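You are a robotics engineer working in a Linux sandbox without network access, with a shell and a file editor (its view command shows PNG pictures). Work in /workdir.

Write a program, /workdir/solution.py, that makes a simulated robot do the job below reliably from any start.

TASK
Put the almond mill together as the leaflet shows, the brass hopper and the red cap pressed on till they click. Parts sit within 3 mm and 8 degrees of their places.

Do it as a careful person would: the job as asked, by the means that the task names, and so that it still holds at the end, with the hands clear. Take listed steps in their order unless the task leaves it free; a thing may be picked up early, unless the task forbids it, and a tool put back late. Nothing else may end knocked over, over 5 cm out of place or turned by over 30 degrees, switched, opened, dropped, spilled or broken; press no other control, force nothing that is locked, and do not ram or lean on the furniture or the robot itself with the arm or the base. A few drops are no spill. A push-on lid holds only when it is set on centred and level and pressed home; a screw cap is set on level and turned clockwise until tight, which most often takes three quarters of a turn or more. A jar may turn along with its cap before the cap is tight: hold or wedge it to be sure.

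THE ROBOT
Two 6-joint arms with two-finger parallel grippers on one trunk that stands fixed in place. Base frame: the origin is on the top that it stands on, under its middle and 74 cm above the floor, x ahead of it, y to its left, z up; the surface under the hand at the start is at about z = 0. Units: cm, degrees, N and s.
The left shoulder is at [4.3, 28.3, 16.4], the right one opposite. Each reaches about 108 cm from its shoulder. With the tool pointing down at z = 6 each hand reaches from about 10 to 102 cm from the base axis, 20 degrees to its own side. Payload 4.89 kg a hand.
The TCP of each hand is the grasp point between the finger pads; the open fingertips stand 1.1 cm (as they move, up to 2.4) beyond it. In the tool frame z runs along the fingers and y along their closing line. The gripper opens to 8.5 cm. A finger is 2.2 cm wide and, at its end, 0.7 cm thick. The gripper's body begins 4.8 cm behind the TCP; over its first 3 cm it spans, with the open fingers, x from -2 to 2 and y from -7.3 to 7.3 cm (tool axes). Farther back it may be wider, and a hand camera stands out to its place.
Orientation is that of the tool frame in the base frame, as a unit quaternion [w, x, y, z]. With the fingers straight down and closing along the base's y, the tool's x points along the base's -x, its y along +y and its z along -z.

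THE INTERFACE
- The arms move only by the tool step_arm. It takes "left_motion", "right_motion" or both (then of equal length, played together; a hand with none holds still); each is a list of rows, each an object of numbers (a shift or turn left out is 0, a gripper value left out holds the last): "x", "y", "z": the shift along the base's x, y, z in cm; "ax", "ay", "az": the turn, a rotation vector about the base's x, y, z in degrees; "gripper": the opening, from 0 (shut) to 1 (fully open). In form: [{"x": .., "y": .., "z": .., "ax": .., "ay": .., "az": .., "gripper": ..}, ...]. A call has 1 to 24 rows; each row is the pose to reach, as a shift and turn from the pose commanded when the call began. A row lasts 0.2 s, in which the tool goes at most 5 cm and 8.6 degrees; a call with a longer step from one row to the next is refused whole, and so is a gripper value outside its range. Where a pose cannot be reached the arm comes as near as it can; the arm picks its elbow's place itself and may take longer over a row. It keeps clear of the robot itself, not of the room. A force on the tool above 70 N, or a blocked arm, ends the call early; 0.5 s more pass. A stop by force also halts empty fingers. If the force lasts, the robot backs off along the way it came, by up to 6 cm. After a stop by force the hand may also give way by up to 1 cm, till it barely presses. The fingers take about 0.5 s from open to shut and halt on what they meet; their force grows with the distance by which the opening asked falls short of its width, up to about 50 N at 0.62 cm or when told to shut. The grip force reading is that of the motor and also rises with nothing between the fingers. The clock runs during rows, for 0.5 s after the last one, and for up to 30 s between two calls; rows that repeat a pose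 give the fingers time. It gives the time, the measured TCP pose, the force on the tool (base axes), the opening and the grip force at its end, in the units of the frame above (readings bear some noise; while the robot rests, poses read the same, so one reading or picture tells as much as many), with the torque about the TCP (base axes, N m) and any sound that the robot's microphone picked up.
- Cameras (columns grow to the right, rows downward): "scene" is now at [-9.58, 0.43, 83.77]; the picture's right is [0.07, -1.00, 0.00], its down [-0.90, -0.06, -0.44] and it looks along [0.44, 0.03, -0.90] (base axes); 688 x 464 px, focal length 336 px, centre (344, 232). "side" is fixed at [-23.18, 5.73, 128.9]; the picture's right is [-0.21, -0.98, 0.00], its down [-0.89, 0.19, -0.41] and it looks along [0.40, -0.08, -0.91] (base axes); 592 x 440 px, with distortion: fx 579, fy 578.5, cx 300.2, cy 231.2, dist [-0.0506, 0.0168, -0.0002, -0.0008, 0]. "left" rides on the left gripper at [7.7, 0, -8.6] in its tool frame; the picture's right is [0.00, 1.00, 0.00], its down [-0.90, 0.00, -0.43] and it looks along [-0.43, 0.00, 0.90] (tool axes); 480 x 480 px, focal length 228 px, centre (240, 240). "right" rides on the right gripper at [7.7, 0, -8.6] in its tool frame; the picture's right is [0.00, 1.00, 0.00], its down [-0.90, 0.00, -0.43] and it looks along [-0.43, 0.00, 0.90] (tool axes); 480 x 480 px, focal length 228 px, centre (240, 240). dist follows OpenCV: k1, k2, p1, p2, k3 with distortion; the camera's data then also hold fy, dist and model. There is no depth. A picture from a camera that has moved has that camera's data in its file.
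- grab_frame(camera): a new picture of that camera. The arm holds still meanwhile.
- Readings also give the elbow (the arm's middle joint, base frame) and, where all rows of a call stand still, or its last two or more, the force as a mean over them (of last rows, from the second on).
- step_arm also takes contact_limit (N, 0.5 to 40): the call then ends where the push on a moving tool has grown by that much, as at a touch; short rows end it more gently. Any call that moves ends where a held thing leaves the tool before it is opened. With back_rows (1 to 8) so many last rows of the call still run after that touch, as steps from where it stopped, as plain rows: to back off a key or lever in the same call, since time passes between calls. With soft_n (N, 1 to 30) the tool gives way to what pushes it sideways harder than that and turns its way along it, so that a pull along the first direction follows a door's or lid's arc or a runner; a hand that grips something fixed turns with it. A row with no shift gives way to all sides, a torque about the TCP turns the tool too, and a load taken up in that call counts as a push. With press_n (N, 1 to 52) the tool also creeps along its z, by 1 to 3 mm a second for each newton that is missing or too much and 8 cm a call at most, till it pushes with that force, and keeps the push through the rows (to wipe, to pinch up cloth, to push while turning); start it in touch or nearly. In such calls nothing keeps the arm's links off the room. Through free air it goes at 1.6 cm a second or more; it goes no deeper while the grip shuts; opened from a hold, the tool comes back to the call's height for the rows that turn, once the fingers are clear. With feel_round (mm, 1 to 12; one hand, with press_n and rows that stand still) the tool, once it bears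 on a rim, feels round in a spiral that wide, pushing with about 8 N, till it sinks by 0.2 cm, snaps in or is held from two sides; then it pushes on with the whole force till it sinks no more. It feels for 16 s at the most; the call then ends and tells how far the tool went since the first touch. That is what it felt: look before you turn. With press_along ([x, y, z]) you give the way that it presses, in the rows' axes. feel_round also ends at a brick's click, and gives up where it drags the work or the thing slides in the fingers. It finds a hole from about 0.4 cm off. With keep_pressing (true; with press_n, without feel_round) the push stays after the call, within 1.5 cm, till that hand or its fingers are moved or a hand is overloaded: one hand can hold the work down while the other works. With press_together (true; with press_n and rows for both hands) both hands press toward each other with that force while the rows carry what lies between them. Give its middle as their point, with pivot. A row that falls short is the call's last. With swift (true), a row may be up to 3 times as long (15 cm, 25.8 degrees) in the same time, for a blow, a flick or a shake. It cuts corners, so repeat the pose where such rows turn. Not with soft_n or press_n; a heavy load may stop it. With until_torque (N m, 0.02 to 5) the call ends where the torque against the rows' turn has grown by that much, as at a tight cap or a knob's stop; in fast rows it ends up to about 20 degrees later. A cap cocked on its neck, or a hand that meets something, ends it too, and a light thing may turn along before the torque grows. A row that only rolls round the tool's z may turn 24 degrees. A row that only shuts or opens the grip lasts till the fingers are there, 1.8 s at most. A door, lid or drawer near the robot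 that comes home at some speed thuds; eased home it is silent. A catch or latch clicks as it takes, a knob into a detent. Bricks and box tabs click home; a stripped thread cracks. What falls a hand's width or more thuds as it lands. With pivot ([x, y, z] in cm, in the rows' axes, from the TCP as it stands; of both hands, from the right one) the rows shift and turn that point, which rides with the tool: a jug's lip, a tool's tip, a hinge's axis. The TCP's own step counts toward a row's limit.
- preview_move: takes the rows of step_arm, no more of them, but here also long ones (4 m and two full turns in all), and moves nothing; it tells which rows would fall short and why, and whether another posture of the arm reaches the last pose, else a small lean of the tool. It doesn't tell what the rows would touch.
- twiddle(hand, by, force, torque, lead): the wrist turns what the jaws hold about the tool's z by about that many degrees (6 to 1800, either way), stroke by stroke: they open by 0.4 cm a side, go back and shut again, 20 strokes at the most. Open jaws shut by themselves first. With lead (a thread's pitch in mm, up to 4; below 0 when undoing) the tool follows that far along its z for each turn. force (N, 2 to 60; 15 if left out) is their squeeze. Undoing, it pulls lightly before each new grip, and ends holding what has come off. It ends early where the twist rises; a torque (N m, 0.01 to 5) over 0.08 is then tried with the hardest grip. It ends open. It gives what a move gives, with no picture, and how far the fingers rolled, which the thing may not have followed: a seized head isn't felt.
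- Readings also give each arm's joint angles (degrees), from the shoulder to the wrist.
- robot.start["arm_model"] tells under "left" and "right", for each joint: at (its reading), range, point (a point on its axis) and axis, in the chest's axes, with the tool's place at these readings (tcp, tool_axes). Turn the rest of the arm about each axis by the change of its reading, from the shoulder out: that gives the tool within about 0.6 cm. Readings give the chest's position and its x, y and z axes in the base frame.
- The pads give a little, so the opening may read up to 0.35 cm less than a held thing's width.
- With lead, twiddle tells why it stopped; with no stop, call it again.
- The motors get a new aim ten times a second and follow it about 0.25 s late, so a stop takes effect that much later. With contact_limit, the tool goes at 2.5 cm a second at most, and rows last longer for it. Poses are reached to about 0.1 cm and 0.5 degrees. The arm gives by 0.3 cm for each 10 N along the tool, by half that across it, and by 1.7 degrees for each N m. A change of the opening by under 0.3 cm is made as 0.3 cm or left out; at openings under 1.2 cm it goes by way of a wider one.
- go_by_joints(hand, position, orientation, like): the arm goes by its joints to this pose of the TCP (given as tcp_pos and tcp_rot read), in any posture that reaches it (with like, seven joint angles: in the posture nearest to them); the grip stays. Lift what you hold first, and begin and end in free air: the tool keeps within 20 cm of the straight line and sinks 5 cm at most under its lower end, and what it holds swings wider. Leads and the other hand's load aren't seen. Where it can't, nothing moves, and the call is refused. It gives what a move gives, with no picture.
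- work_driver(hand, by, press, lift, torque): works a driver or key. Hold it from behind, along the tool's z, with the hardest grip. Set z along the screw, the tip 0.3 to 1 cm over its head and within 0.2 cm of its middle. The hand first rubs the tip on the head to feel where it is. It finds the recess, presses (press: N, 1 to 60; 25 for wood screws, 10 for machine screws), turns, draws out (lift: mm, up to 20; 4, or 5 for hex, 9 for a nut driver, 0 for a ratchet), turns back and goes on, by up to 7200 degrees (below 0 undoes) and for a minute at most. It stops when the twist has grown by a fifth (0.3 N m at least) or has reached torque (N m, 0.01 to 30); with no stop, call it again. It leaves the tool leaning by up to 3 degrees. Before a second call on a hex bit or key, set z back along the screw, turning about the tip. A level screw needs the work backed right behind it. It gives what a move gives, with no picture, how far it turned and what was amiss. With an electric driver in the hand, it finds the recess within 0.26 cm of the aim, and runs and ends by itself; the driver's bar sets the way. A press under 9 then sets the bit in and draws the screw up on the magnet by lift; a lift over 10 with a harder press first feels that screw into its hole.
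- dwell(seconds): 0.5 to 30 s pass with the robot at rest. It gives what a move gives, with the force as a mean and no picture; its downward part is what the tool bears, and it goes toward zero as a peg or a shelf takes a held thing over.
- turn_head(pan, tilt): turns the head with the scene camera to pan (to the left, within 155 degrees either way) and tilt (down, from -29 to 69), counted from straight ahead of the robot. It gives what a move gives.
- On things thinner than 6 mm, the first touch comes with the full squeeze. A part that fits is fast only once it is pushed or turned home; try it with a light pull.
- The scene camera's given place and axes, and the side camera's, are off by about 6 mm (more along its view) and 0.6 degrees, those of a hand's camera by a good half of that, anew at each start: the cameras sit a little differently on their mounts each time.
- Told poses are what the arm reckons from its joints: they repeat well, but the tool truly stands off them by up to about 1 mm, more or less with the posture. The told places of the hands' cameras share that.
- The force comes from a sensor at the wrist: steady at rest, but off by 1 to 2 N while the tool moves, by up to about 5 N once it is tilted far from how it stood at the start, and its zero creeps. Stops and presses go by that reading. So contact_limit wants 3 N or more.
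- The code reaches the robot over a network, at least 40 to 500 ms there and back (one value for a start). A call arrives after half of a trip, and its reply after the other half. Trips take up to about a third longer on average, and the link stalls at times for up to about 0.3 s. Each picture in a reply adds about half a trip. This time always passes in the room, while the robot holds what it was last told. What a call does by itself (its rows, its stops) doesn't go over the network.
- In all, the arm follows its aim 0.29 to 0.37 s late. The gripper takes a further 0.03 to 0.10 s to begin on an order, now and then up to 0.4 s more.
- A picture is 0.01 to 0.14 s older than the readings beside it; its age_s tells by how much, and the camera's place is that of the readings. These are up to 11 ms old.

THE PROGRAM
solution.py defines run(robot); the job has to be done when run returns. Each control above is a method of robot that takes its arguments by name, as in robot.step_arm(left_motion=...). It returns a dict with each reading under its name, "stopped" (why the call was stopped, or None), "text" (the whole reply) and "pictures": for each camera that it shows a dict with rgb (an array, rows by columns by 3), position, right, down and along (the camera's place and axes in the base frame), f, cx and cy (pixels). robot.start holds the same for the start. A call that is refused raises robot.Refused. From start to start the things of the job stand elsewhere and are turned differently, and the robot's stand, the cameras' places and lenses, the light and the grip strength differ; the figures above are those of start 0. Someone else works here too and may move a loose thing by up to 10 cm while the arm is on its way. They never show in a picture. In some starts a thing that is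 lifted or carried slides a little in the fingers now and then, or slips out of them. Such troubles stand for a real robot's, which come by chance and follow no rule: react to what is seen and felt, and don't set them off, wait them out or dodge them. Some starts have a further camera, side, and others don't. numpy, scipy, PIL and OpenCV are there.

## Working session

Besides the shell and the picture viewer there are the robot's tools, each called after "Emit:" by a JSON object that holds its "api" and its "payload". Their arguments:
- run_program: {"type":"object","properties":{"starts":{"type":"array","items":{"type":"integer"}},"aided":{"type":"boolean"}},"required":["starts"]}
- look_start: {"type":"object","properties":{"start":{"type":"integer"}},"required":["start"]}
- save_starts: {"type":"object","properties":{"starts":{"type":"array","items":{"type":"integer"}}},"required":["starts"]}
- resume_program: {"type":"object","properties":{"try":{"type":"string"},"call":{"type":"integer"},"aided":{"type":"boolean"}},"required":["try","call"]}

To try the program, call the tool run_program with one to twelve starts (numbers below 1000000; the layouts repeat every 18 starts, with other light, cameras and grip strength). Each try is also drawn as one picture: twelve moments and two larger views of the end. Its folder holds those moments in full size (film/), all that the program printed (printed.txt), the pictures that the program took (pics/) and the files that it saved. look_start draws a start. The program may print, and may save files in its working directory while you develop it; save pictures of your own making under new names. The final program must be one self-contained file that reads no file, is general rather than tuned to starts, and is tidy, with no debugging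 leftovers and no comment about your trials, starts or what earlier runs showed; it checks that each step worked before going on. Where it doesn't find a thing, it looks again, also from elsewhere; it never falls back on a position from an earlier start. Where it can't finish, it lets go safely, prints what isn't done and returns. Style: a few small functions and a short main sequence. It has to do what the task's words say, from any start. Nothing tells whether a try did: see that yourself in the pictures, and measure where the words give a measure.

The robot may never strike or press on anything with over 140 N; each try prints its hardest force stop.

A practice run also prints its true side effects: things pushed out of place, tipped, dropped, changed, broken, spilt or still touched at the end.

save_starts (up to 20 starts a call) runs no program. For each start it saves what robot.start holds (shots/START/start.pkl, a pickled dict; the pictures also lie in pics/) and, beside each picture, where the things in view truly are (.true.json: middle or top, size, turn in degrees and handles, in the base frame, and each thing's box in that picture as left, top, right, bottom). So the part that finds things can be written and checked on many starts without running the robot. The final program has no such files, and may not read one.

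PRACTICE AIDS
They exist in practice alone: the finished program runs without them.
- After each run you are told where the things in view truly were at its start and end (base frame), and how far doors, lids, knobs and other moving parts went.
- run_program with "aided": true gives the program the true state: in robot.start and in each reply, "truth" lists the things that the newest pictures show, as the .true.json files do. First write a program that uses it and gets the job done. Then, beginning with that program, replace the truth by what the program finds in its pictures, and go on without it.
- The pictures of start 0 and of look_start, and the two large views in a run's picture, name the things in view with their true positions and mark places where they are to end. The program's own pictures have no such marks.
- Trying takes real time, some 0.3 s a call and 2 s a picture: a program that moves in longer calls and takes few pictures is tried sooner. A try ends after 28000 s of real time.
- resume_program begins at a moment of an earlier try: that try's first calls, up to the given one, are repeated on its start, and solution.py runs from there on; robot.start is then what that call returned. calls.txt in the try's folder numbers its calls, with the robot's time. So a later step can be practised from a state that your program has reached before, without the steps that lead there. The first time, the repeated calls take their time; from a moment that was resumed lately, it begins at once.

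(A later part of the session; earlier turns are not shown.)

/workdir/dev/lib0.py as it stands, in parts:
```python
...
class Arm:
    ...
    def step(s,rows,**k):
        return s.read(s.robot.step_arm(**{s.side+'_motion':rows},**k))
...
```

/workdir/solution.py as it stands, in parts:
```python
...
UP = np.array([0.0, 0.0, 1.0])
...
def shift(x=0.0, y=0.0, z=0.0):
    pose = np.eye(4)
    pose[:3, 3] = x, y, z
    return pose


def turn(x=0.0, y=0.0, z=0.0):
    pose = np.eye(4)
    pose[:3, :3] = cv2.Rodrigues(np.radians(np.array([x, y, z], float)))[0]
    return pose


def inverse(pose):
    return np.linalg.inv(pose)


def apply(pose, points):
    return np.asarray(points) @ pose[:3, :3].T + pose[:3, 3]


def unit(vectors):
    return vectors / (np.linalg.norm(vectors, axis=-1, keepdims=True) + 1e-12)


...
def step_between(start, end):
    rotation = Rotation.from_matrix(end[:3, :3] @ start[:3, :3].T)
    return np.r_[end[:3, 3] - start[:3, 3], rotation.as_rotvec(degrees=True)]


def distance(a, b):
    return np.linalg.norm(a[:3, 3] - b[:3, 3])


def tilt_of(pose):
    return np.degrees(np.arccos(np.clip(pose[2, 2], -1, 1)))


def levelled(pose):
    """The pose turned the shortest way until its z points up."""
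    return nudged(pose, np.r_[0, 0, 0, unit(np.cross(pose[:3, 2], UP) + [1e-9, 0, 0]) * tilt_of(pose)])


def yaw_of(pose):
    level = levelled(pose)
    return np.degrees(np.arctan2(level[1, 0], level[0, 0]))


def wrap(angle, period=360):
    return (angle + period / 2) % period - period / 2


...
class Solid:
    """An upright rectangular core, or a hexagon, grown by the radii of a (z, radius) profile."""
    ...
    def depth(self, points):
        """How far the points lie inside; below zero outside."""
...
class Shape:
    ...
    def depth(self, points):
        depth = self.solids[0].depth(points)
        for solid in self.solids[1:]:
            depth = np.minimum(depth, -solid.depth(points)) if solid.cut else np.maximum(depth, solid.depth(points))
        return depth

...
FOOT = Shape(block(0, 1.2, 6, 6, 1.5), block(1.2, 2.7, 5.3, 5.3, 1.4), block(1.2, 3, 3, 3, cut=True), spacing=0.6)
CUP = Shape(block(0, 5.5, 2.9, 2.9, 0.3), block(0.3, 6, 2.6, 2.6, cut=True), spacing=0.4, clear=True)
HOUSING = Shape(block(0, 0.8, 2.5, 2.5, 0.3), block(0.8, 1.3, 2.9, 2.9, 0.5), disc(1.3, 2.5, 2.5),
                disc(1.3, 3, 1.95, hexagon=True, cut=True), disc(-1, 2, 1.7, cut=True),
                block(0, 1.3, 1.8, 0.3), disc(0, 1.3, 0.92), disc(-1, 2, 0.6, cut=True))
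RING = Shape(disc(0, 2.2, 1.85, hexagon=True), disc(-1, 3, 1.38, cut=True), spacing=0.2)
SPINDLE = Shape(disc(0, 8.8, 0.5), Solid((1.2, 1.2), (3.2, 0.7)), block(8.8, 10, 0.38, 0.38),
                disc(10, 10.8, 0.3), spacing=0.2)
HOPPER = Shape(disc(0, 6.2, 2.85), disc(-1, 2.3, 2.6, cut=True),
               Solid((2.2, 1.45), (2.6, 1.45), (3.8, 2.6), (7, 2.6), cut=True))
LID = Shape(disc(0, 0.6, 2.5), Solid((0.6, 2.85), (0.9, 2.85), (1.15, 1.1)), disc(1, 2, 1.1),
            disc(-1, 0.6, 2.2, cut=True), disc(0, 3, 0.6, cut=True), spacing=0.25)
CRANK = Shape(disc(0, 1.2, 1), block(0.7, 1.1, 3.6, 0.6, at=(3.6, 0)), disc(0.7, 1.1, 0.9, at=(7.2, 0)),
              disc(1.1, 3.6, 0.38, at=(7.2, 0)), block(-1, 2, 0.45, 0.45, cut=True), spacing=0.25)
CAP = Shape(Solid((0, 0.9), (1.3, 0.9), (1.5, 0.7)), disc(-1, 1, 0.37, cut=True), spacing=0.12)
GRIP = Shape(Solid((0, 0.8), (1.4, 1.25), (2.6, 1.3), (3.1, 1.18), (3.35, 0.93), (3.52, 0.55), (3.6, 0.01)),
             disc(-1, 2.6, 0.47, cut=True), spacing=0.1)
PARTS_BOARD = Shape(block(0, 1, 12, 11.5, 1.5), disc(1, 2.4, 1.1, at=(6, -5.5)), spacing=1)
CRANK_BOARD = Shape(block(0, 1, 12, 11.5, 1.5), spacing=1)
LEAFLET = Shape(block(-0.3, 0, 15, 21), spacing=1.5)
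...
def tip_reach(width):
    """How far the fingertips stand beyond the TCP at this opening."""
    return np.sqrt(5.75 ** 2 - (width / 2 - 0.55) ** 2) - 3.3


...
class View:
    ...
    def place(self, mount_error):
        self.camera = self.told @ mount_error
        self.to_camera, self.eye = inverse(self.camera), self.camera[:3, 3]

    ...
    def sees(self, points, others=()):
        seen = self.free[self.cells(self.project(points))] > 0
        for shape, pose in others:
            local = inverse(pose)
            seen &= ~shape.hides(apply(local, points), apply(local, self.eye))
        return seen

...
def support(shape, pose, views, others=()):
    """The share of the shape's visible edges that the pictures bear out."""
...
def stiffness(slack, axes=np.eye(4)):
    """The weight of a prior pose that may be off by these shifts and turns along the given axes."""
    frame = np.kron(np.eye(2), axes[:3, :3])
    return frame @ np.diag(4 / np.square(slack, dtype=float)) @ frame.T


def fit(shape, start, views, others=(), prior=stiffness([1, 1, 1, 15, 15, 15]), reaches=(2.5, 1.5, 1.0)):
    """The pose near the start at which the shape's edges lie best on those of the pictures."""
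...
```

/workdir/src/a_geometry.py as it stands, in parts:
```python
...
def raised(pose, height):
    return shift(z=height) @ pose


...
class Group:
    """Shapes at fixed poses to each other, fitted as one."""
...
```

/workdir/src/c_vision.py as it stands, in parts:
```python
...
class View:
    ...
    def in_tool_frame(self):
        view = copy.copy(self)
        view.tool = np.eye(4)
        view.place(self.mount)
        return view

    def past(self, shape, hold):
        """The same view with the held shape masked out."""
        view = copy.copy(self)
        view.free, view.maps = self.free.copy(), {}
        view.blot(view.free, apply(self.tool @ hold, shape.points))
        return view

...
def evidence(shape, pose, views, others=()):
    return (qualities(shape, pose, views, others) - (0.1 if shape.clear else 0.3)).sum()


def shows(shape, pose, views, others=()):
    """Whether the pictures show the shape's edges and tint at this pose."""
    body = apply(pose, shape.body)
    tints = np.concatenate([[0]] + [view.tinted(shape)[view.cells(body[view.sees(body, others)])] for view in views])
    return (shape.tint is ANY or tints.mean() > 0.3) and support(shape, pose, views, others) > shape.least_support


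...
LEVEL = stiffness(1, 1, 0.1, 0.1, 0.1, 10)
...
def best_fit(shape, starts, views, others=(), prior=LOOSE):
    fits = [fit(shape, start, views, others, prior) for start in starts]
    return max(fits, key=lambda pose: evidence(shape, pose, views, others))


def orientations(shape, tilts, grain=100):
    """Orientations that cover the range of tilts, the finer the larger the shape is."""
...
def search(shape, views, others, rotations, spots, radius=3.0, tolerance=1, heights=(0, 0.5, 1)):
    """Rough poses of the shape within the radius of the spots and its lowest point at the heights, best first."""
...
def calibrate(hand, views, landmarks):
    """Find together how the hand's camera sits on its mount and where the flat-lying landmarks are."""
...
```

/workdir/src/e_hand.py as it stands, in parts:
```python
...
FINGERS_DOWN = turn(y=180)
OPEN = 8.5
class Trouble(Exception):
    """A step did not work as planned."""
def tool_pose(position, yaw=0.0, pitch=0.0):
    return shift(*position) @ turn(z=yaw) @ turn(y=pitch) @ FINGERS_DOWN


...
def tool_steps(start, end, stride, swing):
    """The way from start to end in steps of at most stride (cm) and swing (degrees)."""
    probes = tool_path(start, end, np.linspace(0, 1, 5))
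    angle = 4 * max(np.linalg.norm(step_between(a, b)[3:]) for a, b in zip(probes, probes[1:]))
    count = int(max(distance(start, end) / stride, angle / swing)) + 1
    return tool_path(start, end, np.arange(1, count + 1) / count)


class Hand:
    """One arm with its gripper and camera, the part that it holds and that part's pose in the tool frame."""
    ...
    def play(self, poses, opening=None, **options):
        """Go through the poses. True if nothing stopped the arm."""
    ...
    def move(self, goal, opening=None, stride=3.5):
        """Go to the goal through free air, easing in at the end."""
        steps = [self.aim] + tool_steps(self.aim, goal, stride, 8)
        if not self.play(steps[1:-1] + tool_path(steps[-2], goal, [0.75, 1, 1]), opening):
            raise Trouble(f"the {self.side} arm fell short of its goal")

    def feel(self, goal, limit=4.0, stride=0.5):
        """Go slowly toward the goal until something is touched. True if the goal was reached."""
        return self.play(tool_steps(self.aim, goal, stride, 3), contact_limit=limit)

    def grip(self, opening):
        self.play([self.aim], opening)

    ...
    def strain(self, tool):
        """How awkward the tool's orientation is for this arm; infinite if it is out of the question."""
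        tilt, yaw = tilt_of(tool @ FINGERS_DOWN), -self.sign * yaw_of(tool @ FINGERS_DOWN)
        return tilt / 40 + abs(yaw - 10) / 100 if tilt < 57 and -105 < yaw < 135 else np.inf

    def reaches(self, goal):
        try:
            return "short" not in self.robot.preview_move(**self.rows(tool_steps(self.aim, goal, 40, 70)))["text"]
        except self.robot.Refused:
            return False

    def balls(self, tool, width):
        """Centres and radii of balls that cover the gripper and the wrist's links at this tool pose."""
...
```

```bash
cd /workdir && cat > src/f_bench.py <<'E'
from e_hand import *  # DEV


# ---------------------------------------------------------------- the bench

class Bench:
    """The two hands, where everything was last seen, and which shapes are on the mill."""

    def __init__(self, robot):
        self.hands = [Hand(robot, side) for side in ("right", "left")]
        self.hand = self.hands[0]
        self.poses, self.hints = {}, {}
        self.mill, self.clicked, self.may_lie = [FOOT], set(), {CAP, GRIP}

    def others(self, *shapes):
        return [(shape, pose) for shape, pose in self.poses.items() if shape not in shapes]

    def tilts(self, shape):
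        return 0, 180 if shape in self.may_lie else 24

    def gap(self, centres, radii=0.0, ignored=()):
        """The least distance between the balls and the table or anything on it."""
        gaps = centres[:, 2].copy()
        for shape, pose in self.others(*ignored):
            local = apply(inverse(pose), centres)
            near = np.maximum(local - shape.high, shape.low - local).max(1) < radii + 4
            gaps[near] = np.minimum(gaps[near], -shape.depth(local[near]))
        return (gaps - radii).min()

    def room(self, tool, width, ignored=()):
        """How far the working hand keeps from the bench's things and from the resting hand."""
        centres, radii = self.hand.balls(tool, width)
        high = centres[:, 2] + radii > self.hand.rest[2, 3] - 5
        beside = self.hand.sign * (centres[:, 1] + self.hand.rest[1, 3]) - radii - 9
        return beside[high].min(initial=self.gap(centres, radii, ignored))

    def rested(self, shape, pose, fall=0.5):
        """The pose moved up or down to where the shape rests on something."""
        points = apply(pose, shape.points)
        touching = min(0, self.gap(points + 0.5 * UP, ignored=[shape])) - 0.01
        drops = (drop for drop in np.arange(-0.5, fall, 0.03) if self.gap(points - drop * UP, 0, [shape]) < touching)
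        return raised(pose, 0.025 - next(drops, 0.025))

    def use(self, hand):
        """Work with this hand from now on, the other one resting."""
        if hand is not self.hand:
            self.travel(self.hand.rest)
            self.hand = hand

    def travel(self, goal, opening=None):
        """Up, across at the lowest height that is clear, and down."""
        hand = self.hand

        def clear(tool):
            load = self.gap(apply(tool @ hand.hold, hand.part.shape.points)) if hand.part else np.inf
            return min(load, *(self.room(tool, width) for width in {hand.width, opening or hand.width})) > 1.8

        for height in np.arange(min(hand.aim[2, 3], goal[2, 3], 40), 42, 1.5):
            start, end = (raised(pose, max(0, height - pose[2, 3])) for pose in (hand.aim, goal))
            if all(map(clear, tool_steps(start, end, 1.5, 8))):
                break
        if distance(hand.aim, start) > 0.1:
            hand.move(start)
        hand.move(end, opening)
        if distance(end, goal) > 0.1:
            hand.move(goal, stride=2)


# ---------------------------------------------------------------- finding things

SURVEY = (42, 34), (30, 36), (30, 14), (42, 12)
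WIDER_SURVEY = (54, 20), (52, 44), (36, 50), (24, 20)
BENCH_SPOTS = list(itertools.product(range(11, 60, 6), range(-51, 52, 6)))


def survey(bench, hand, stops=SURVEY):
    """Pictures of this hand's half of the bench from above."""
    bench.use(hand)
    views = []
    for x, y in stops:
        bench.travel(tool_pose([x, y * hand.sign, 30]), OPEN)
        views.append(hand.view())
    return views


def look_at(bench, shape, pose, yaws=(0, 0)):
    """Two close pictures of the shape, from either side."""
    points, hand, views = apply(pose, shape.points), bench.hand, []
    top = np.r_[apply(pose, shape.middle)[:2], points[:, 2].max()]
    side = 1 if hand.aim[1, 3] > top[1] else -1
    for yaw, x, y in zip(yaws, (7.5, 2), (5.5 * side, -5.5 * side)):
        tool = shift(*top) @ turn(z=yaw) @ tool_pose([x, y, 5 + 0.5 * shape.size])
        while bench.room(tool, OPEN) < 2.5 and tool[2, 3] < 36:
            tool = raised(tool, 1.5)
        bench.travel(tool, OPEN)
        views.append(hand.view())
    return views


def find_fixtures(bench, views):
    """Find the foot, this side's board and the leaflet, and calibrate the camera on the first two."""
    hand, board = bench.hand, BOARDS[bench.hand.sign < 0]
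    yaws = np.array([turn(z=yaw) for yaw in range(-30, 31, 3)])
    for shape, rotations, xs, ys in ((board, yaws, range(18, 47, 4), hand.sign * np.arange(6, 43, 4)),
                                     (FOOT, orientations(FOOT, (0, 0)), range(16, 53, 4), range(-24, 25, 4)),
                                     (LEAFLET, yaws @ turn(y=-60), range(44, 73, 4), range(-24, 25, 4))):
        rough = search(shape, views, [], rotations, list(itertools.product(xs, ys)), 2, 4, [0])
        bench.poses[shape] = best_fit(shape, rough[:8], views, prior=stiffness(2, 2, 0.01, 0.02, 0.02, 5))
    views += look_at(bench, FOOT, bench.poses[FOOT], (0, -75 * hand.sign))
    bench.poses.update(calibrate(hand, views, {shape: bench.poses[shape] for shape in (FOOT, board)}))
    note("fixtures", bench, views)  # DEV


def take_stock(bench, views):
    """Check the loose parts against survey pictures and search these for the missing ones."""
    loose = [shape for shape in (HOPPER, LID, HOUSING, RING, GRIP, CAP, SPINDLE, CRANK, CUP) if shape not in bench.mill]
    for shape in set(loose) & set(bench.poses):
        pose, others = bench.poses[shape], bench.others(shape)
        seeing = [view for view in views if view.sees(apply(pose, shape.body), others).mean() > 0.8]
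        if len(seeing) > 1 and not shows(shape, fit(shape, pose, seeing, others, LEVEL), seeing, others):
            del bench.poses[shape]
    for shape in (shape for shape in loose if shape not in bench.poses):
        others = bench.others()
        rough = search(shape, views, others, orientations(shape, bench.tilts(shape), 150), BENCH_SPOTS)
        fits = [fit(shape, pose, views, others, reaches=(2.5, 1.5, 1)) for pose in rough[:10]]
        fits = [pose for pose in fits if bench.gap(apply(pose, shape.body)) > -0.5]
        fits.sort(key=lambda pose: (not shows(shape, pose, views, others), -support(shape, pose, views, others)))
        bench.hints[shape] = [pose for index, pose in enumerate(fits)
                              if all(distance(pose, better) > 4 for better in fits[:index])][:3]
        if fits and shows(shape, fits[0], views, others):
            bench.poses[shape] = bench.hints[shape].pop(0)
    note("stock", bench, views)  # DEV


def settle(bench, shape, pose, views):
    """Refit the pose so that the shape rests on what is under it: level, unless the pictures say otherwise."""
    others, flip = bench.others(shape), turn(x=180 * (tilt_of(pose) > 90))
    level = levelled(pose @ shift(*shape.middle) @ flip) @ flip @ shift(*-shape.middle)
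    level = fit(shape, bench.rested(shape, level), views, others, stiffness(1, 1, 0.02, 0.1, 0.1, 10), (1.5, 1))
    leaning = fit(shape, bench.rested(shape, pose), views, others, stiffness(1, 1, 0.03, 9, 9, 10), (1.5, 1))
    is_level = evidence(shape, level, views, others) > 0.92 * evidence(shape, leaning, views, others)
    return level if is_level and tilt_of(leaning @ flip) < 2 + 100 / shape.size ** 2 else leaning


def recognise(bench, shape, guess, views):
    """The shape's pose near the guess, or None if the close pictures don't show it there."""
    others, low = bench.others(shape), apply(guess, shape.points)[:, 2].min()
    rough = search(shape, views, [], orientations(shape, bench.tilts(shape)), [apply(guess, shape.middle)[:2]],
                   2.5, 2, np.arange(max(low - 2, 0), max(low, 0) + 2, 0.4))
    pose = best_fit(shape, [guess] + rough, views, others)
    if shows(shape, pose, views, others) and bench.gap(apply(pose, shape.body), ignored=[shape]) > -0.35:
        return settle(bench, shape, pose, views)
    note("not recognised", bench, views, shape, pose)  # DEV
    return None


def guesses(bench, shape):
    """Places where the shape may be; the bench is surveyed anew, more and more widely, as they run out."""
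    surveys = list(itertools.product((SURVEY, WIDER_SURVEY), sorted(bench.hands, key=lambda h: h is not bench.hand)))
    while True:
        if shape in bench.poses:
            yield bench.poses[shape]
            del bench.poses[shape]
        else:
            yield from bench.hints.pop(shape, [])
        if not surveys:
            return
        stops, hand = surveys.pop(0)
        take_stock(bench, survey(bench, hand, stops))


def locate(bench, shape):
    """Find the shape, with the hand on its side of the mill. Gives the close pictures."""
    for guess in guesses(bench, shape):
        if bench.hand.sign * (guess[1, 3] - bench.poses[FOOT][1, 3]) < -5:
            bench.use(bench.hands[bench.hand is bench.hands[0]])
        views = look_at(bench, shape, guess)
        pose = recognise(bench, shape, guess, views)
        if pose is not None:
            bench.poses[shape] = pose
            note("located", bench, views, shape, pose)  # DEV
            return views
    raise Trouble("it is nowhere to be seen")


def track_mill(bench, views, *shapes):
    """Bring the mill's pose up to date as a whole, then that of these of its parts within their play."""
    foot = bench.poses[FOOT]
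    whole = Group([(shape, inverse(foot) @ bench.poses[shape]) for shape in bench.mill])
    moved = fit(whole, foot, views, prior=stiffness(0.5, 0.5, 0.1, 0.02, 0.02, 3))
    if support(whole, moved, views) < 0.35:
        spots = [foot[:2, 3] + offset for offset in itertools.product(range(-12, 13, 4), repeat=2)]
        rough = search(FOOT, views, [], orientations(FOOT, (0, 0)), spots, 2, 4, [0])[:8]
        turned = [pose @ turn(z=90 * round((yaw_of(foot) - yaw_of(pose)) / 90)) for pose in rough]
        moved = best_fit(whole, turned + [foot], views, prior=LEVEL)
        note("mill searched", bench, views, FOOT, moved)  # DEV
    for shape, pose in whole.members:
        bench.poses[shape] = moved @ pose
    for shape in shapes:
        bench.poses[shape] = fit(shape, bench.poses[shape], views, bench.others(shape),
                                 stiffness(0.1, 0.1, 0.05, 0.4, 0.4, 4), (2.5, 1.5, 1))
        note(f"tracked {support(whole, moved, views):.2f}", bench, views, shape, bench.poses[shape])  # DEV


def track_held(hand, view):
    """Bring the held part's pose in the fingers up to date."""
    shape, views = hand.part.shape, [view.in_tool_frame()]
    firm = stiffness(0.15, 0.15, 0.04, 0.7, 3, 3)
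    steady = fit(shape, hand.hold, views, prior=firm)
    slid = best_fit(shape, [shift(x, 0, z) @ hand.hold for x in (-0.4, 0, 0.4) for z in (-0.4, 0, 0.4, 0.8)], views,
                    prior=stiffness(0.3, 0.15, 0.3, 1, 8, 4))
    before = hand.hold  # DEV
    hand.hold = slid if evidence(shape, slid, views) > 1.15 * evidence(shape, steady, views) + 2 else steady
    note("held", hand, views, shape, hand.hold, before, steady, slid)  # DEV
E
cat > src/g_job.py <<'E'
from f_bench import *  # DEV


# ---------------------------------------------------------------- picking up

def backed_off(tool, length):
    """The tool drawn upward, along its pads."""
    return shift(*length * unit(UP - tool[2, 1] * tool[:3, 1])) @ tool


def grasps(hand, part, pose):
    """Tool poses and openings that would grip the part at this pose, the most like a grip from above first."""
    found = []
    for side, lean in itertools.product(range(0, 360, part.faces), range(-170, 181, 10)):
        tool = pose @ tool_pose([0, 0, part.waist], side + 90, lean)
        cost = hand.strain(tool) + abs(lean) / 8
        if cost < np.inf:
            for (rank, bite), aside, spare in itertools.product(enumerate(part.bites), (0, -0.35, 0.35), (2.4, 1.4, 0.7)):
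                found.append((cost + 0.5 * rank + abs(aside) + 1 / spare, part.width + spare,
                              tool @ shift(aside, 0, bite - tip_reach(part.width))))
    return [grasp[1:] for grasp in sorted(found, key=lambda grasp: grasp[0])]


def choose_grasp(bench, part):
    for opening, tool in grasps(bench.hand, part, bench.poses[part.shape]):
        if (bench.room(tool, part.width + 0.4) > 0.07
                and all(bench.room(backed_off(tool, length), opening + 0.3) > 0.1 for length in range(5))
                and all(bench.room(raised(backed_off(tool, 4), rise), opening) > 0.1 for rise in range(2, 19, 2))
                and bench.hand.reaches(tool)):
            return opening, tool
    raise Trouble("there is no room to grip it")


def pick(bench, part, views):
    """Grip the part and lift it clear."""
    hand, shape = bench.hand, part.shape
    opening, tool = choose_grasp(bench, part)
    grasp = inverse(bench.poses[shape]) @ tool
    bench.travel(backed_off(tool, shape.high[2] - part.waist + 3), opening)
    views = views + [hand.view()]
    pose = settle(bench, shape, bench.poses[shape], views)
    note("pregrasp", bench, views[-1:], shape, pose, grasp, opening)  # DEV
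    if not shows(shape, pose, views[-1:], bench.others(shape)):
        raise Trouble("it is no longer there")
    if not hand.feel(pose @ grasp, 6) and distance(hand.aim, pose @ grasp) > 0.3:
        raise Trouble("the fingers met something")
    hand.grip(0)
    note("gripped", hand)  # DEV
    if not -0.45 < hand.width - part.width < 0.3:
        raise Trouble("the fingers did not close on it")
    hand.part, hand.hold = part, inverse(hand.aim) @ pose
    del bench.poses[shape]
    hand.move(raised(hand.aim, 3), stride=1)


def put_down(bench):
    """Set the held part on a free, flat spot, as nearly upright as the hand can turn it."""
    hand, part = bench.hand, bench.hand.part
    options = []
    for yaw, pitch in itertools.product(range(-90, 91, 45), range(-56, 57, 2)):
        tool = tool_pose([0, 0, 0], yaw, pitch)
        tilt = tilt_of(tool @ hand.hold)
        if tilt < 8 or 70 < tilt < 110 or tilt > 172:
            options.append((tilt / 10 + abs(wrap(tilt, 90)) / 3 + hand.strain(tool), tool))
    for _, tool in sorted(options, key=lambda option: option[0]):
        for spot in free_spots(bench):
            points = apply(tool @ hand.hold, part.shape.points)
            goal = shift(*spot - np.r_[points.mean(0)[:2], points[:, 2].min()]) @ tool
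            if (all(bench.room(raised(goal, rise), part.width + 1.5) > 0 for rise in (0.5, 2, 4, 7, 10, 13))
                    and hand.reaches(goal)):
                bench.travel(raised(goal, 2.5))
                hand.feel(raised(goal, -0.2), stride=0.25)
                note("put down", hand)  # DEV
                return let_go(bench)
    raise Trouble("there is no room to set it down")


def free_spots(bench):
    """Flat spots of the table or a board with room round them, the best first."""
    ring = np.c_[2.5 * Solid.NORMALS[::9], np.zeros(8)]
    found = []
    for x, y, z in itertools.product(range(24, 45, 2), bench.hand.sign * np.arange(8, 37, 2), (0, 1)):
        if all(-0.1 < bench.gap(point[None] + [x, y, z + 0.1]) < 0.2 for point in ring):
            spread = min(np.linalg.norm(apply(pose, shape.points)[:, :2] - [x, y], axis=1).min()
                         for shape, pose in bench.others(*BOARDS))
            if bench.gap(np.array([[x, y, z + 0.6]]) + np.linspace(0, 1, 6)[:, None, None].__mul__(ring).reshape(-1, 3)) > 0.5:
                found.append((np.hypot(x - hand_x(bench), y - bench.hand.aim[1, 3]) / 10 - min(spread, 9), (x, y, z)))
    return [np.array(spot) for _, spot in sorted(found)[:12]]


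def hand_x(bench):
    return bench.hand.aim[0, 3]


def let_go(bench):
    """Open the fingers a little and draw them up, clear of the part."""
    hand, part = bench.hand, bench.hand.part
    bench.poses[part.shape], hand.part = hand.aim @ hand.hold, None
    hand.grip(part.width + 1.2)
    hand.move(backed_off(hand.aim, part.shape.high[2] - part.waist + 3.5), stride=1.2)


# ---------------------------------------------------------------- putting together

def seats(bench, part):
    """The poses at which the part fits on its base."""
    seat = bench.poses[part.base] @ part.seat
    return [(seat if part.base is CRANK else levelled(seat)) @ turn(z=yaw) for yaw in range(0, 360, part.key)]


def is_seated(bench, part):
    pose = bench.poses[part.shape]
    misses = [step_between(seat, pose) for seat in seats(bench, part)]
    miss = min(misses, key=lambda step: abs(step[5]))
    note("seated?", part, miss)  # DEV
    return (np.linalg.norm(miss[:3]) < 0.3 and np.linalg.norm(miss[3:5]) < 8
            and (abs(miss[5]) < 8 or not part.shape.period))


def choose_seat(bench):
    """Which of the held part's seats the hand serves best."""
    hand, part = bench.hand, bench.hand.part
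    options = []
    for index, seat in enumerate(seats(bench, part)):
        tool = seat @ inverse(hand.hold)
        pointing = wrap(yaw_of(seat) + 90, part.shape.period) if part.shape in (HOUSING, CRANK) else 0
        options.append((hand.strain(tool) + abs(pointing) / 20, index, tool))
    for cost, index, tool in sorted(options):
        if cost < np.inf and bench.room(raised(tool, 0.3), part.width + 1.2) > 0.05 and hand.reaches(tool):
            return index
    return None


def insert(bench, index):
    """Carry the held part over its seat, measure both there, and lower it into place."""
    hand, part = bench.hand, bench.hand.part

    def tool(rise):
        return raised(seats(bench, part)[index], rise) @ inverse(hand.hold)

    top = max(apply(bench.poses[shape], shape.points)[:, 2].max() for shape in bench.mill)
    hover = tool(top + 2.5 - seats(bench, part)[index][2, 3])
    bench.travel(shift(*-6 * unit(hover[:3, 0] * [1, 1, 0])) @ hover)
    views = [hand.view()]
    track_held(hand, views[0])
    views[0] = views[0].past(part.shape, hand.hold)
    track_mill(bench, views)
    hand.move(tool(top + 2.5 - seats(bench, part)[index][2, 3]), stride=2)
    views.append(hand.view())
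    track_held(hand, views[1])
    views[1] = views[1].past(part.shape, hand.hold)
    track_mill(bench, views, part.base)
    for x, y in ((0, 0), (0.08, 0), (-0.08, 0), (0, 0.08), (0, -0.08), (0.16, 0), (-0.16, 0)):
        hand.move(tool(part.entry + 0.4) @ shift(x, y), stride=1)
        hand.feel(tool(0.05 if part.shape is GRIP else -0.2) @ shift(x, y), 4, 0.25)
        short = hand.aim[2, 3] - tool(0)[2, 3]
        note(f"lowered {x} {y} short {short:.2f}", hand)  # DEV
        if short < 0.45:
            break
    else:
        raise Trouble("it does not go in")
    if part.clicks:
        for force in (15, 30, 50):
            hand.play([hand.aim] * 10, press_n=force)
            note(f"pressed {force} short {hand.aim[2, 3] - tool(0)[2, 3]:.2f}", hand)  # DEV
            if "click" in hand.text:
                bench.clicked.add(part)
                break
    let_go(bench)


def assemble(bench, part):
    for _ in range(6):
        try:
            views = locate(bench, part.shape)
            if distance(bench.poses[part.shape], seats(bench, part)[0]) < 3:
                track_mill(bench, views)
                if is_seated(bench, part):
                    bench.mill.append(part.shape)
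                    return True
                return False
            pick(bench, part, views)
            index = choose_seat(bench) if tilt_of(FINGERS_DOWN @ bench.hand.hold) < 25 else None
            if index is None:
                put_down(bench)
            else:
                insert(bench, index)
        except Trouble as trouble:
            print(f"{part.name}: {trouble}")
            hand = bench.hand
            if hand.part:
                hand.move(raised(hand.aim, part.entry + 1), stride=1)
                put_down(bench)
            elif part.shape not in bench.poses and hand.hold is not None:
                bench.poses[part.shape] = bench.rested(part.shape, hand.aim @ hand.hold, 40)
                bench.may_lie.add(part.shape)
            else:
                hand.grip(max(hand.width, part.width) + 0.7)
                hand.move(backed_off(hand.aim, 4), stride=1)
    return False


def run(robot):
    bench = Bench(robot)
    for hand in bench.hands:
        hand.move(tool_pose([*hand.pose[:2, 3], 34]))
        hand.move(hand.rest)
    views = []
    for hand in bench.hands:
        half = survey(bench, hand)
        find_fixtures(bench, half[:])
        views += half
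    take_stock(bench, views)
    for part in PARTS:
        if not assemble(bench, part):
            print("not done:", part.name)
            break
    bench.travel(bench.hand.rest)
E
cat > dev/logger.py <<'E'

# ---- practice logging
import pickle, time, sys, traceback
np.set_printoptions(precision=2,suppress=True,linewidth=200)
LOG=[]; NOTES=[]; LINES=[]; TRUTH={}; SPY=[]
NAMES={FOOT:'mill foot',PARTS_BOARD:'mill parts board',CRANK_BOARD:'crank board',LEAFLET:'mill leaflet',**{p.shape:p.name for p in PARTS}}
_print=print
def say(*a): LINES.append(f'[{SPY[0].n} {SPY[0].last["clock"]:.0f}s] '+' '.join(map(str,a)))
def print(*a): say('PRINT',*a); _print(*a)
class Spy:
    def __init__(s,robot):
        s._r=robot; s.start=robot.start; s.Refused=robot.Refused; s.last=robot.start; s.n=0; s.t0=time.time(); s.busy=0
        LOG.append(dict(tag='start',start=robot.start)); SPY.append(s); TRUTH.update({t['name']:t for t in robot.start.get('truth') or []})
    def __getattr__(s,name):
        f=getattr(s._r,name)
        def call(**k):
            t=time.time(); r=f(**k); s.n+=1; s.busy+=time.time()-t
            if name=='grab_frame':
                c=k['camera']; fr=sys._getframe(3)
                LOG.append(dict(tag=fr.f_code.co_name,side=c,pic=dict(r['pictures'][c]),w=s.last.get(c+'_grip_width'),truth=r.get('truth'),call=s.n))
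                TRUTH.update({t['name']:t for t in r.get('truth') or []})
            elif name=='preview_move':
                if 'short' in r['text']: say('preview',r['text'][:150])
            elif 'clock' in r:
                s.last=r
                extra={a:b for a,b in r.items() if a not in s.start and not a.startswith(('stop','rows'))}
                if any('sound' in a or 'hear' in a for a in extra) or 'click' in r['text'] or 'thud' in r['text'] or (r['stopped'] and 'as was asked' not in r['stopped']): say('EVENT',(r['stopped'] or '')[:70],str(extra)[:200])
            return r
        return call
_view=Hand.view
def view(s): v=_view(s); v.i=len(LOG)-1; return v
Hand.view=view
def err(shape,pose):
    t=TRUTH.get(NAMES[shape]); m=apply(pose,shape.middle)
    if not t: return f'at {m} tilt {tilt_of(pose):.0f} yaw {yaw_of(pose):.0f}'
    return f'at {m.round(1)} err {m-t["centre"]} tilt {tilt_of(pose):.0f}/{t["tilt"]}'+(f' dyaw {wrap(yaw_of(pose)-t["yaw"],shape.period):.0f}' if shape.period else '')
def note(what,a,*r):
    if what=='fixtures':
        say(what,a.hand.side,step_between(a.hand.told_mount,a.hand.mount),[f'{support(s,p,r[0]):.2f}' for s,p in a.poses.items()],err(FOOT,a.poses[FOOT]))
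        NOTES.append((what,[v.i for v in r[0]],{NAMES[s]:p for s,p in a.poses.items()},None))
    elif what=='stock':
        say(what,*[f'{p.name.split()[-1]} '+('MISSING' if p.shape not in a.poses else f'{support(p.shape,a.poses[p.shape],r[0],a.others(p.shape)):.2f}'+(' WRONG' if p.name in TRUTH and np.linalg.norm(apply(a.poses[p.shape],p.shape.middle)-TRUTH[p.name]['centre'])>1 else '')) for p in PARTS if p.shape not in a.mill])
        NOTES.append((what,[v.i for v in r[0]],{NAMES[s]:p for s,p in a.poses.items()},None))
    elif what=='held':
        V,sh,p,b,st,sl=r
        say(what,NAMES[sh],f'v{V[0].i} sup {support(sh,p,V):.2f} ev {evidence(sh,st,V):.0f}/{evidence(sh,sl,V):.0f} change',step_between(b,p),err(sh,a.aim@p).split(']',1)[1])
        NOTES.append((what,[v.i for v in V],{NAMES[sh]:p},NAMES[sh],b))
    elif isinstance(a,Bench):
        V,sh,p=r[:3]
        say(what,NAMES[sh],f'v{V[-1].i} sup {support(sh,p,V,a.others(sh)):.2f}',err(sh,p),*([f'lean {tilt_of(r[3]@FINGERS_DOWN):.0f} yaw {yaw_of(a.hand.aim@FINGERS_DOWN):.0f} tcp',r[3][:3,3],f'open {r[4]:.1f}'] if r[3:] else []))
        NOTES.append((what,[v.i for v in V],{**{NAMES[s]:q for s,q in a.poses.items()},NAMES[sh]:p},NAMES[sh]))
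    elif isinstance(a,Hand): say(what,f'w {a.width} F',a.force,'touch' if a.stopped else '')
    else: say(what,getattr(a,'name',a),*r)
    if isinstance(a,Bench): LOG[0]['mounts']={h.side:h.mount for h in a.hands}
_run=run
def run(robot):
    robot=Spy(robot)
    try: _run(robot)
    except Exception: print(traceback.format_exc()[-900:])
    finally:
        for l in LOG[1:]: l['pic']['rgb']=cv2.imencode('.png',np.ascontiguousarray(l['pic']['rgb']))[1].tobytes()
        LOG[0]['notes']=NOTES; pickle.dump(LOG,open('log.pkl','wb')); say(f'real {time.time()-robot.t0:.0f} in calls {robot.busy:.0f}'); open('notes.txt','w').write('\n'.join(LINES)+'\n')
E
cat > build.sh <<'E'
#!/bin/sh
cd /workdir
if [ "$1" = final ]; then cat src/[a-g]_*.py | grep -v '# DEV' > solution.py
else cat src/[a-g]_*.py dev/logger.py | grep -v '^from [a-g]_.*# DEV' > solution.py; fi
python3 -c "import solution" && wc -l solution.py
E
chmod +x build.sh; ./build.sh
```

```text
1180 solution.py
```

Emit:
{"api": "run_program", "payload": {"starts": [10,7,108,1000], "aided": true}}

```text
start 10: the program ran to its end; ended at 480 s after 189 calls; force stops 0; side effects: none; picture: runs/009_start10/film.png
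truly, at the start (base frame, cm): mill foot middle [41.5, 0.2, 1.4], turned -178.0 degrees; catch cup middle [42.7, 31.4, 3.8], turned -152.0 degrees; burr housing middle [26.6, 23.6, 2.3], turned -165.0 degrees; ring burr middle [35.0, 12.9, 2.1], turned -54.0 degrees; burr spindle middle [41.5, 19.2, 6.6], turned -79.0 degrees; hopper lid middle [37.0, -28.2, 2.0], turned -173.0 degrees; mill crank middle [48.7, -27.7, 2.1], turned 167.0 degrees; wooden grip middle [35.7, -14.9, 2.8], turned -92.0 degrees; hopper middle [44.7, -19.0, 4.1], turned 31.0 degrees; spindle cap middle [37.6, -10.5, 1.8], turned 15.0 degrees; mill leaflet middle [61.8, 1.0, 13.3], turned -89.0 degrees; crank board middle [37.0, -21.5, 1.0], turned -90.0 degrees; mill parts board middle [34.5, 23.4, 1.2], turned -79.0 degrees; napkin middle [38.6, -53.8, 3.2], its own corners [[39.8, -46.5, 0.0], [44.9, -54.2, 0.4], [37.7, -61.8, 0.1], [34.3, -54.5, 3.5]], 19% lying open
truly, at the end (base frame, cm): mill foot middle [41.5, 0.2, 1.4], turned -178.0 degrees; catch cup middle [41.5, 0.1, 4.0], turned -178.0 degrees; burr housing middle [41.5, 0.1, 7.2], turned -87.0 degrees; ring burr middle [41.4, 0.1, 8.3], turned -27.0 degrees; burr spindle middle [41.4, 19.1, 6.6], turned -84.0 degrees; hopper lid middle [37.0, -28.2, 2.0], turned -173.0 degrees; mill crank middle [48.7, -27.7, 2.1], turned 167.0 degrees; wooden grip middle [35.7, -14.9, 2.8], turned -92.0 degrees; hopper middle [44.7, -19.0, 4.1], turned 31.0 degrees; spindle cap middle [37.6, -10.5, 1.8], turned 15.0 degrees; napkin middle [38.6, -53.8, 3.2], its own corners [[39.8, -46.5, 0.0], [44.9, -54.2, 0.4], [37.7, -61.8, 0.1], [34.3, -54.5, 3.5]], 19% lying open; mill parts board middle [34.4, 23.3, 1.2], turned -79.0 degrees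; crank board middle [37.0, -21.5, 1.0], turned -90.0 degrees
burr spindle: the left arm fell short of its goal
burr spindle: the left arm fell short of its goal
burr spindle: the left arm fell short of its goal
burr spindle: the fingers did not close on it
burr spindle: the left arm fell short of its goal
burr spindle: the left arm fell short of its goal
not done: burr spindle

start 7: the program ran to its end; ended at 431 s after 804 calls; force stops 5, the hardest at 99 N; side effects: none; picture: runs/009_start7/film.png
truly, at the start (base frame, cm): mill foot middle [30.1, -3.5, 1.4], turned -100.0 degrees; catch cup middle [22.1, 20.8, 3.8], turned -23.0 degrees; burr housing middle [21.8, 30.6, 2.1], turned -47.0 degrees; ring burr middle [30.1, 15.9, 2.1], turned 74.0 degrees; burr spindle middle [38.0, 13.0, 6.6], turned -90.0 degrees; hopper lid middle [37.0, -35.8, 2.0], turned 16.0 degrees; mill crank middle [26.0, -30.1, 2.8], turned -90.0 degrees; wooden grip middle [40.9, -29.1, 2.8], turned -169.0 degrees; hopper middle [26.8, -19.0, 4.1], turned -83.0 degrees; spindle cap middle [27.3, -37.2, 1.8], turned 59.0 degrees; mill leaflet middle [55.5, -8.6, 13.3], turned -90.0 degrees; mill parts board middle [32.0, 18.5, 1.2], turned -90.0 degrees; crank board middle [32.0, -26.5, 1.0], turned -90.0 degrees
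truly, at the end (base frame, cm): mill foot middle [30.1, -3.5, 1.4], turned -100.0 degrees; catch cup middle [30.1, -3.5, 4.0], turned -10.0 degrees; burr housing middle [30.2, -3.4, 7.2], turned -100.0 degrees; ring burr middle [30.2, -3.4, 8.3], turned 80.0 degrees; burr spindle middle [38.0, 13.0, 6.6], turned -90.0 degrees; hopper lid middle [37.0, -35.8, 2.0], turned 16.0 degrees; mill crank middle [26.0, -30.1, 2.8], turned -90.0 degrees; wooden grip middle [40.9, -29.1, 2.8], turned -169.0 degrees; hopper middle [26.8, -19.0, 4.1], turned -83.0 degrees; spindle cap middle [27.3, -37.2, 1.8], turned 59.0 degrees; napkin middle [33.6, -58.8, 3.2], its own corners [[34.8, -51.5, 0.0], [39.9, -59.2, 0.4], [32.7, -66.8, 0.1], [29.3, -59.5, 3.5]], 19% lying open; crank board middle [32.0, -26.5, 1.0], turned -90.0 degrees; mill parts board middle [32.0, 18.5, 1.2], turned -90.0 degrees
burr housing: the left arm fell short of its goal
burr spindle: it is no longer there
burr spindle: the left arm fell short of its goal
burr spindle: the left arm fell short of its goal
burr spindle: the left arm fell short of its goal
burr spindle: the left arm fell short of its goal
burr spindle: the left arm fell short of its goal
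not done: burr spindle

start 108: the program ran to its end; ended at 340 s after 247 calls; force stops 0; side effects: none; picture: runs/009_start108/film.png
truly, at the start (base frame, cm): mill foot middle [26.8, 6.3, 1.4], turned -173.0 degrees; catch cup middle [29.0, 24.7, 3.8], turned 66.0 degrees; burr housing middle [19.1, 19.9, 2.2], turned -30.0 degrees; ring burr middle [42.4, 27.7, 2.1], turned 43.0 degrees; burr spindle middle [37.3, 24.8, 6.6], turned -87.0 degrees; hopper lid middle [26.2, -9.9, 2.0], turned -169.0 degrees; mill crank middle [21.0, -28.4, 2.4], turned 159.0 degrees; wooden grip middle [25.7, -18.8, 2.8], turned 175.0 degrees; hopper middle [39.4, -9.3, 4.1], turned 144.0 degrees; spindle cap middle [22.1, -22.7, 1.8], turned -98.0 degrees; mill leaflet middle [57.6, 5.3, 13.3], turned -89.0 degrees; crank board middle [31.6, -18.7, 1.0], turned -89.0 degrees; mill parts board middle [31.0, 30.0, 1.2], turned -87.0 degrees; napkin middle [33.6, -48.8, 3.2], its own corners [[34.8, -41.5, 0.0], [39.9, -49.2, 0.4], [32.7, -56.8, 0.1], [29.3, -49.5, 3.5]], 19% lying open
truly, at the end (base frame, cm): mill foot middle [26.8, 6.3, 1.4], turned -173.0 degrees; catch cup middle [26.7, 6.3, 4.0], turned 97.0 degrees; burr housing middle [26.7, 6.4, 7.2], turned -83.0 degrees; ring burr middle [26.7, 6.4, 8.3], turned 37.0 degrees; burr spindle middle [37.3, 24.8, 6.6], turned -89.0 degrees; hopper lid middle [26.2, -9.9, 2.0], turned -169.0 degrees; mill crank middle [21.0, -28.4, 2.4], turned 159.0 degrees; wooden grip middle [25.7, -18.8, 2.8], turned 175.0 degrees; hopper middle [39.4, -9.3, 4.1], turned 144.0 degrees; spindle cap middle [22.1, -22.7, 1.8], turned -98.0 degrees; napkin middle [33.6, -48.8, 3.2], its own corners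 [[34.8, -41.5, 0.0], [39.9, -49.2, 0.4], [32.7, -56.8, 0.1], [29.3, -49.5, 3.5]], 19% lying open; mill parts board middle [31.0, 30.0, 1.2], turned -87.0 degrees; crank board middle [31.6, -18.7, 1.0], turned -89.0 degrees
burr spindle: the left arm fell short of its goal
burr spindle: the left arm fell short of its goal
burr spindle: the fingers did not close on it
burr spindle: the fingers did not close on it
burr spindle: the fingers did not close on it
burr spindle: the fingers met something
not done: burr spindle

start 1000: the program ran to its end; ended at 322 s after 178 calls; force stops 0; side effects: none; picture: runs/009_start1000/film.png
truly, at the start (base frame, cm): mill foot middle [41.5, 0.2, 1.4], turned -178.0 degrees; catch cup middle [42.7, 31.4, 3.8], turned -152.0 degrees; burr housing middle [26.6, 23.6, 2.3], turned -165.0 degrees; ring burr middle [35.0, 12.9, 2.1], turned -54.0 degrees; burr spindle middle [41.5, 19.2, 6.6], turned -79.0 degrees; hopper lid middle [37.0, -28.2, 2.0], turned -173.0 degrees; mill crank middle [48.7, -27.7, 2.1], turned 167.0 degrees; wooden grip middle [35.7, -14.9, 2.8], turned -92.0 degrees; hopper middle [44.7, -19.0, 4.1], turned 31.0 degrees; spindle cap middle [37.6, -10.5, 1.8], turned 15.0 degrees; mill leaflet middle [61.8, 1.0, 13.3], turned -89.0 degrees; napkin middle [38.6, -53.8, 3.2], its own corners [[39.8, -46.5, 0.0], [44.9, -54.2, 0.4], [37.7, -61.8, 0.1], [34.3, -54.5, 3.5]], 19% lying open; crank board middle [37.0, -21.5, 1.0], turned -90.0 degrees; mill parts board middle [34.5, 23.4, 1.2], turned -79.0 degrees
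truly, at the end (base frame, cm): mill foot middle [41.5, 0.2, 1.4], turned -178.0 degrees; catch cup middle [41.5, 0.2, 4.0], turned -178.0 degrees; burr housing middle [41.4, 0.2, 7.2], turned -87.0 degrees; ring burr middle [33.5, 17.2, 2.9], turned -91.0 degrees; burr spindle middle [41.4, 19.1, 6.6], turned -83.0 degrees; hopper lid middle [37.0, -28.2, 2.0], turned -173.0 degrees; mill crank middle [48.7, -27.7, 2.1], turned 167.0 degrees; wooden grip middle [35.7, -14.9, 2.8], turned -92.0 degrees; hopper middle [44.7, -19.0, 4.1], turned 31.0 degrees; spindle cap middle [37.6, -10.5, 1.8], turned 15.0 degrees; napkin middle [38.6, -53.8, 3.2], its own corners [[39.8, -46.5, 0.0], [44.9, -54.2, 0.4], [37.7, -61.8, 0.1], [34.3, -54.5, 3.5]], 19% lying open; mill parts board middle [34.4, 23.3, 1.2], turned -79.0 degrees; crank board middle [37.0, -21.5, 1.0], turned -90.0 degrees
ring burr: it slipped out of the fingers
ring burr: the fingers met something
not done: ring burr
```

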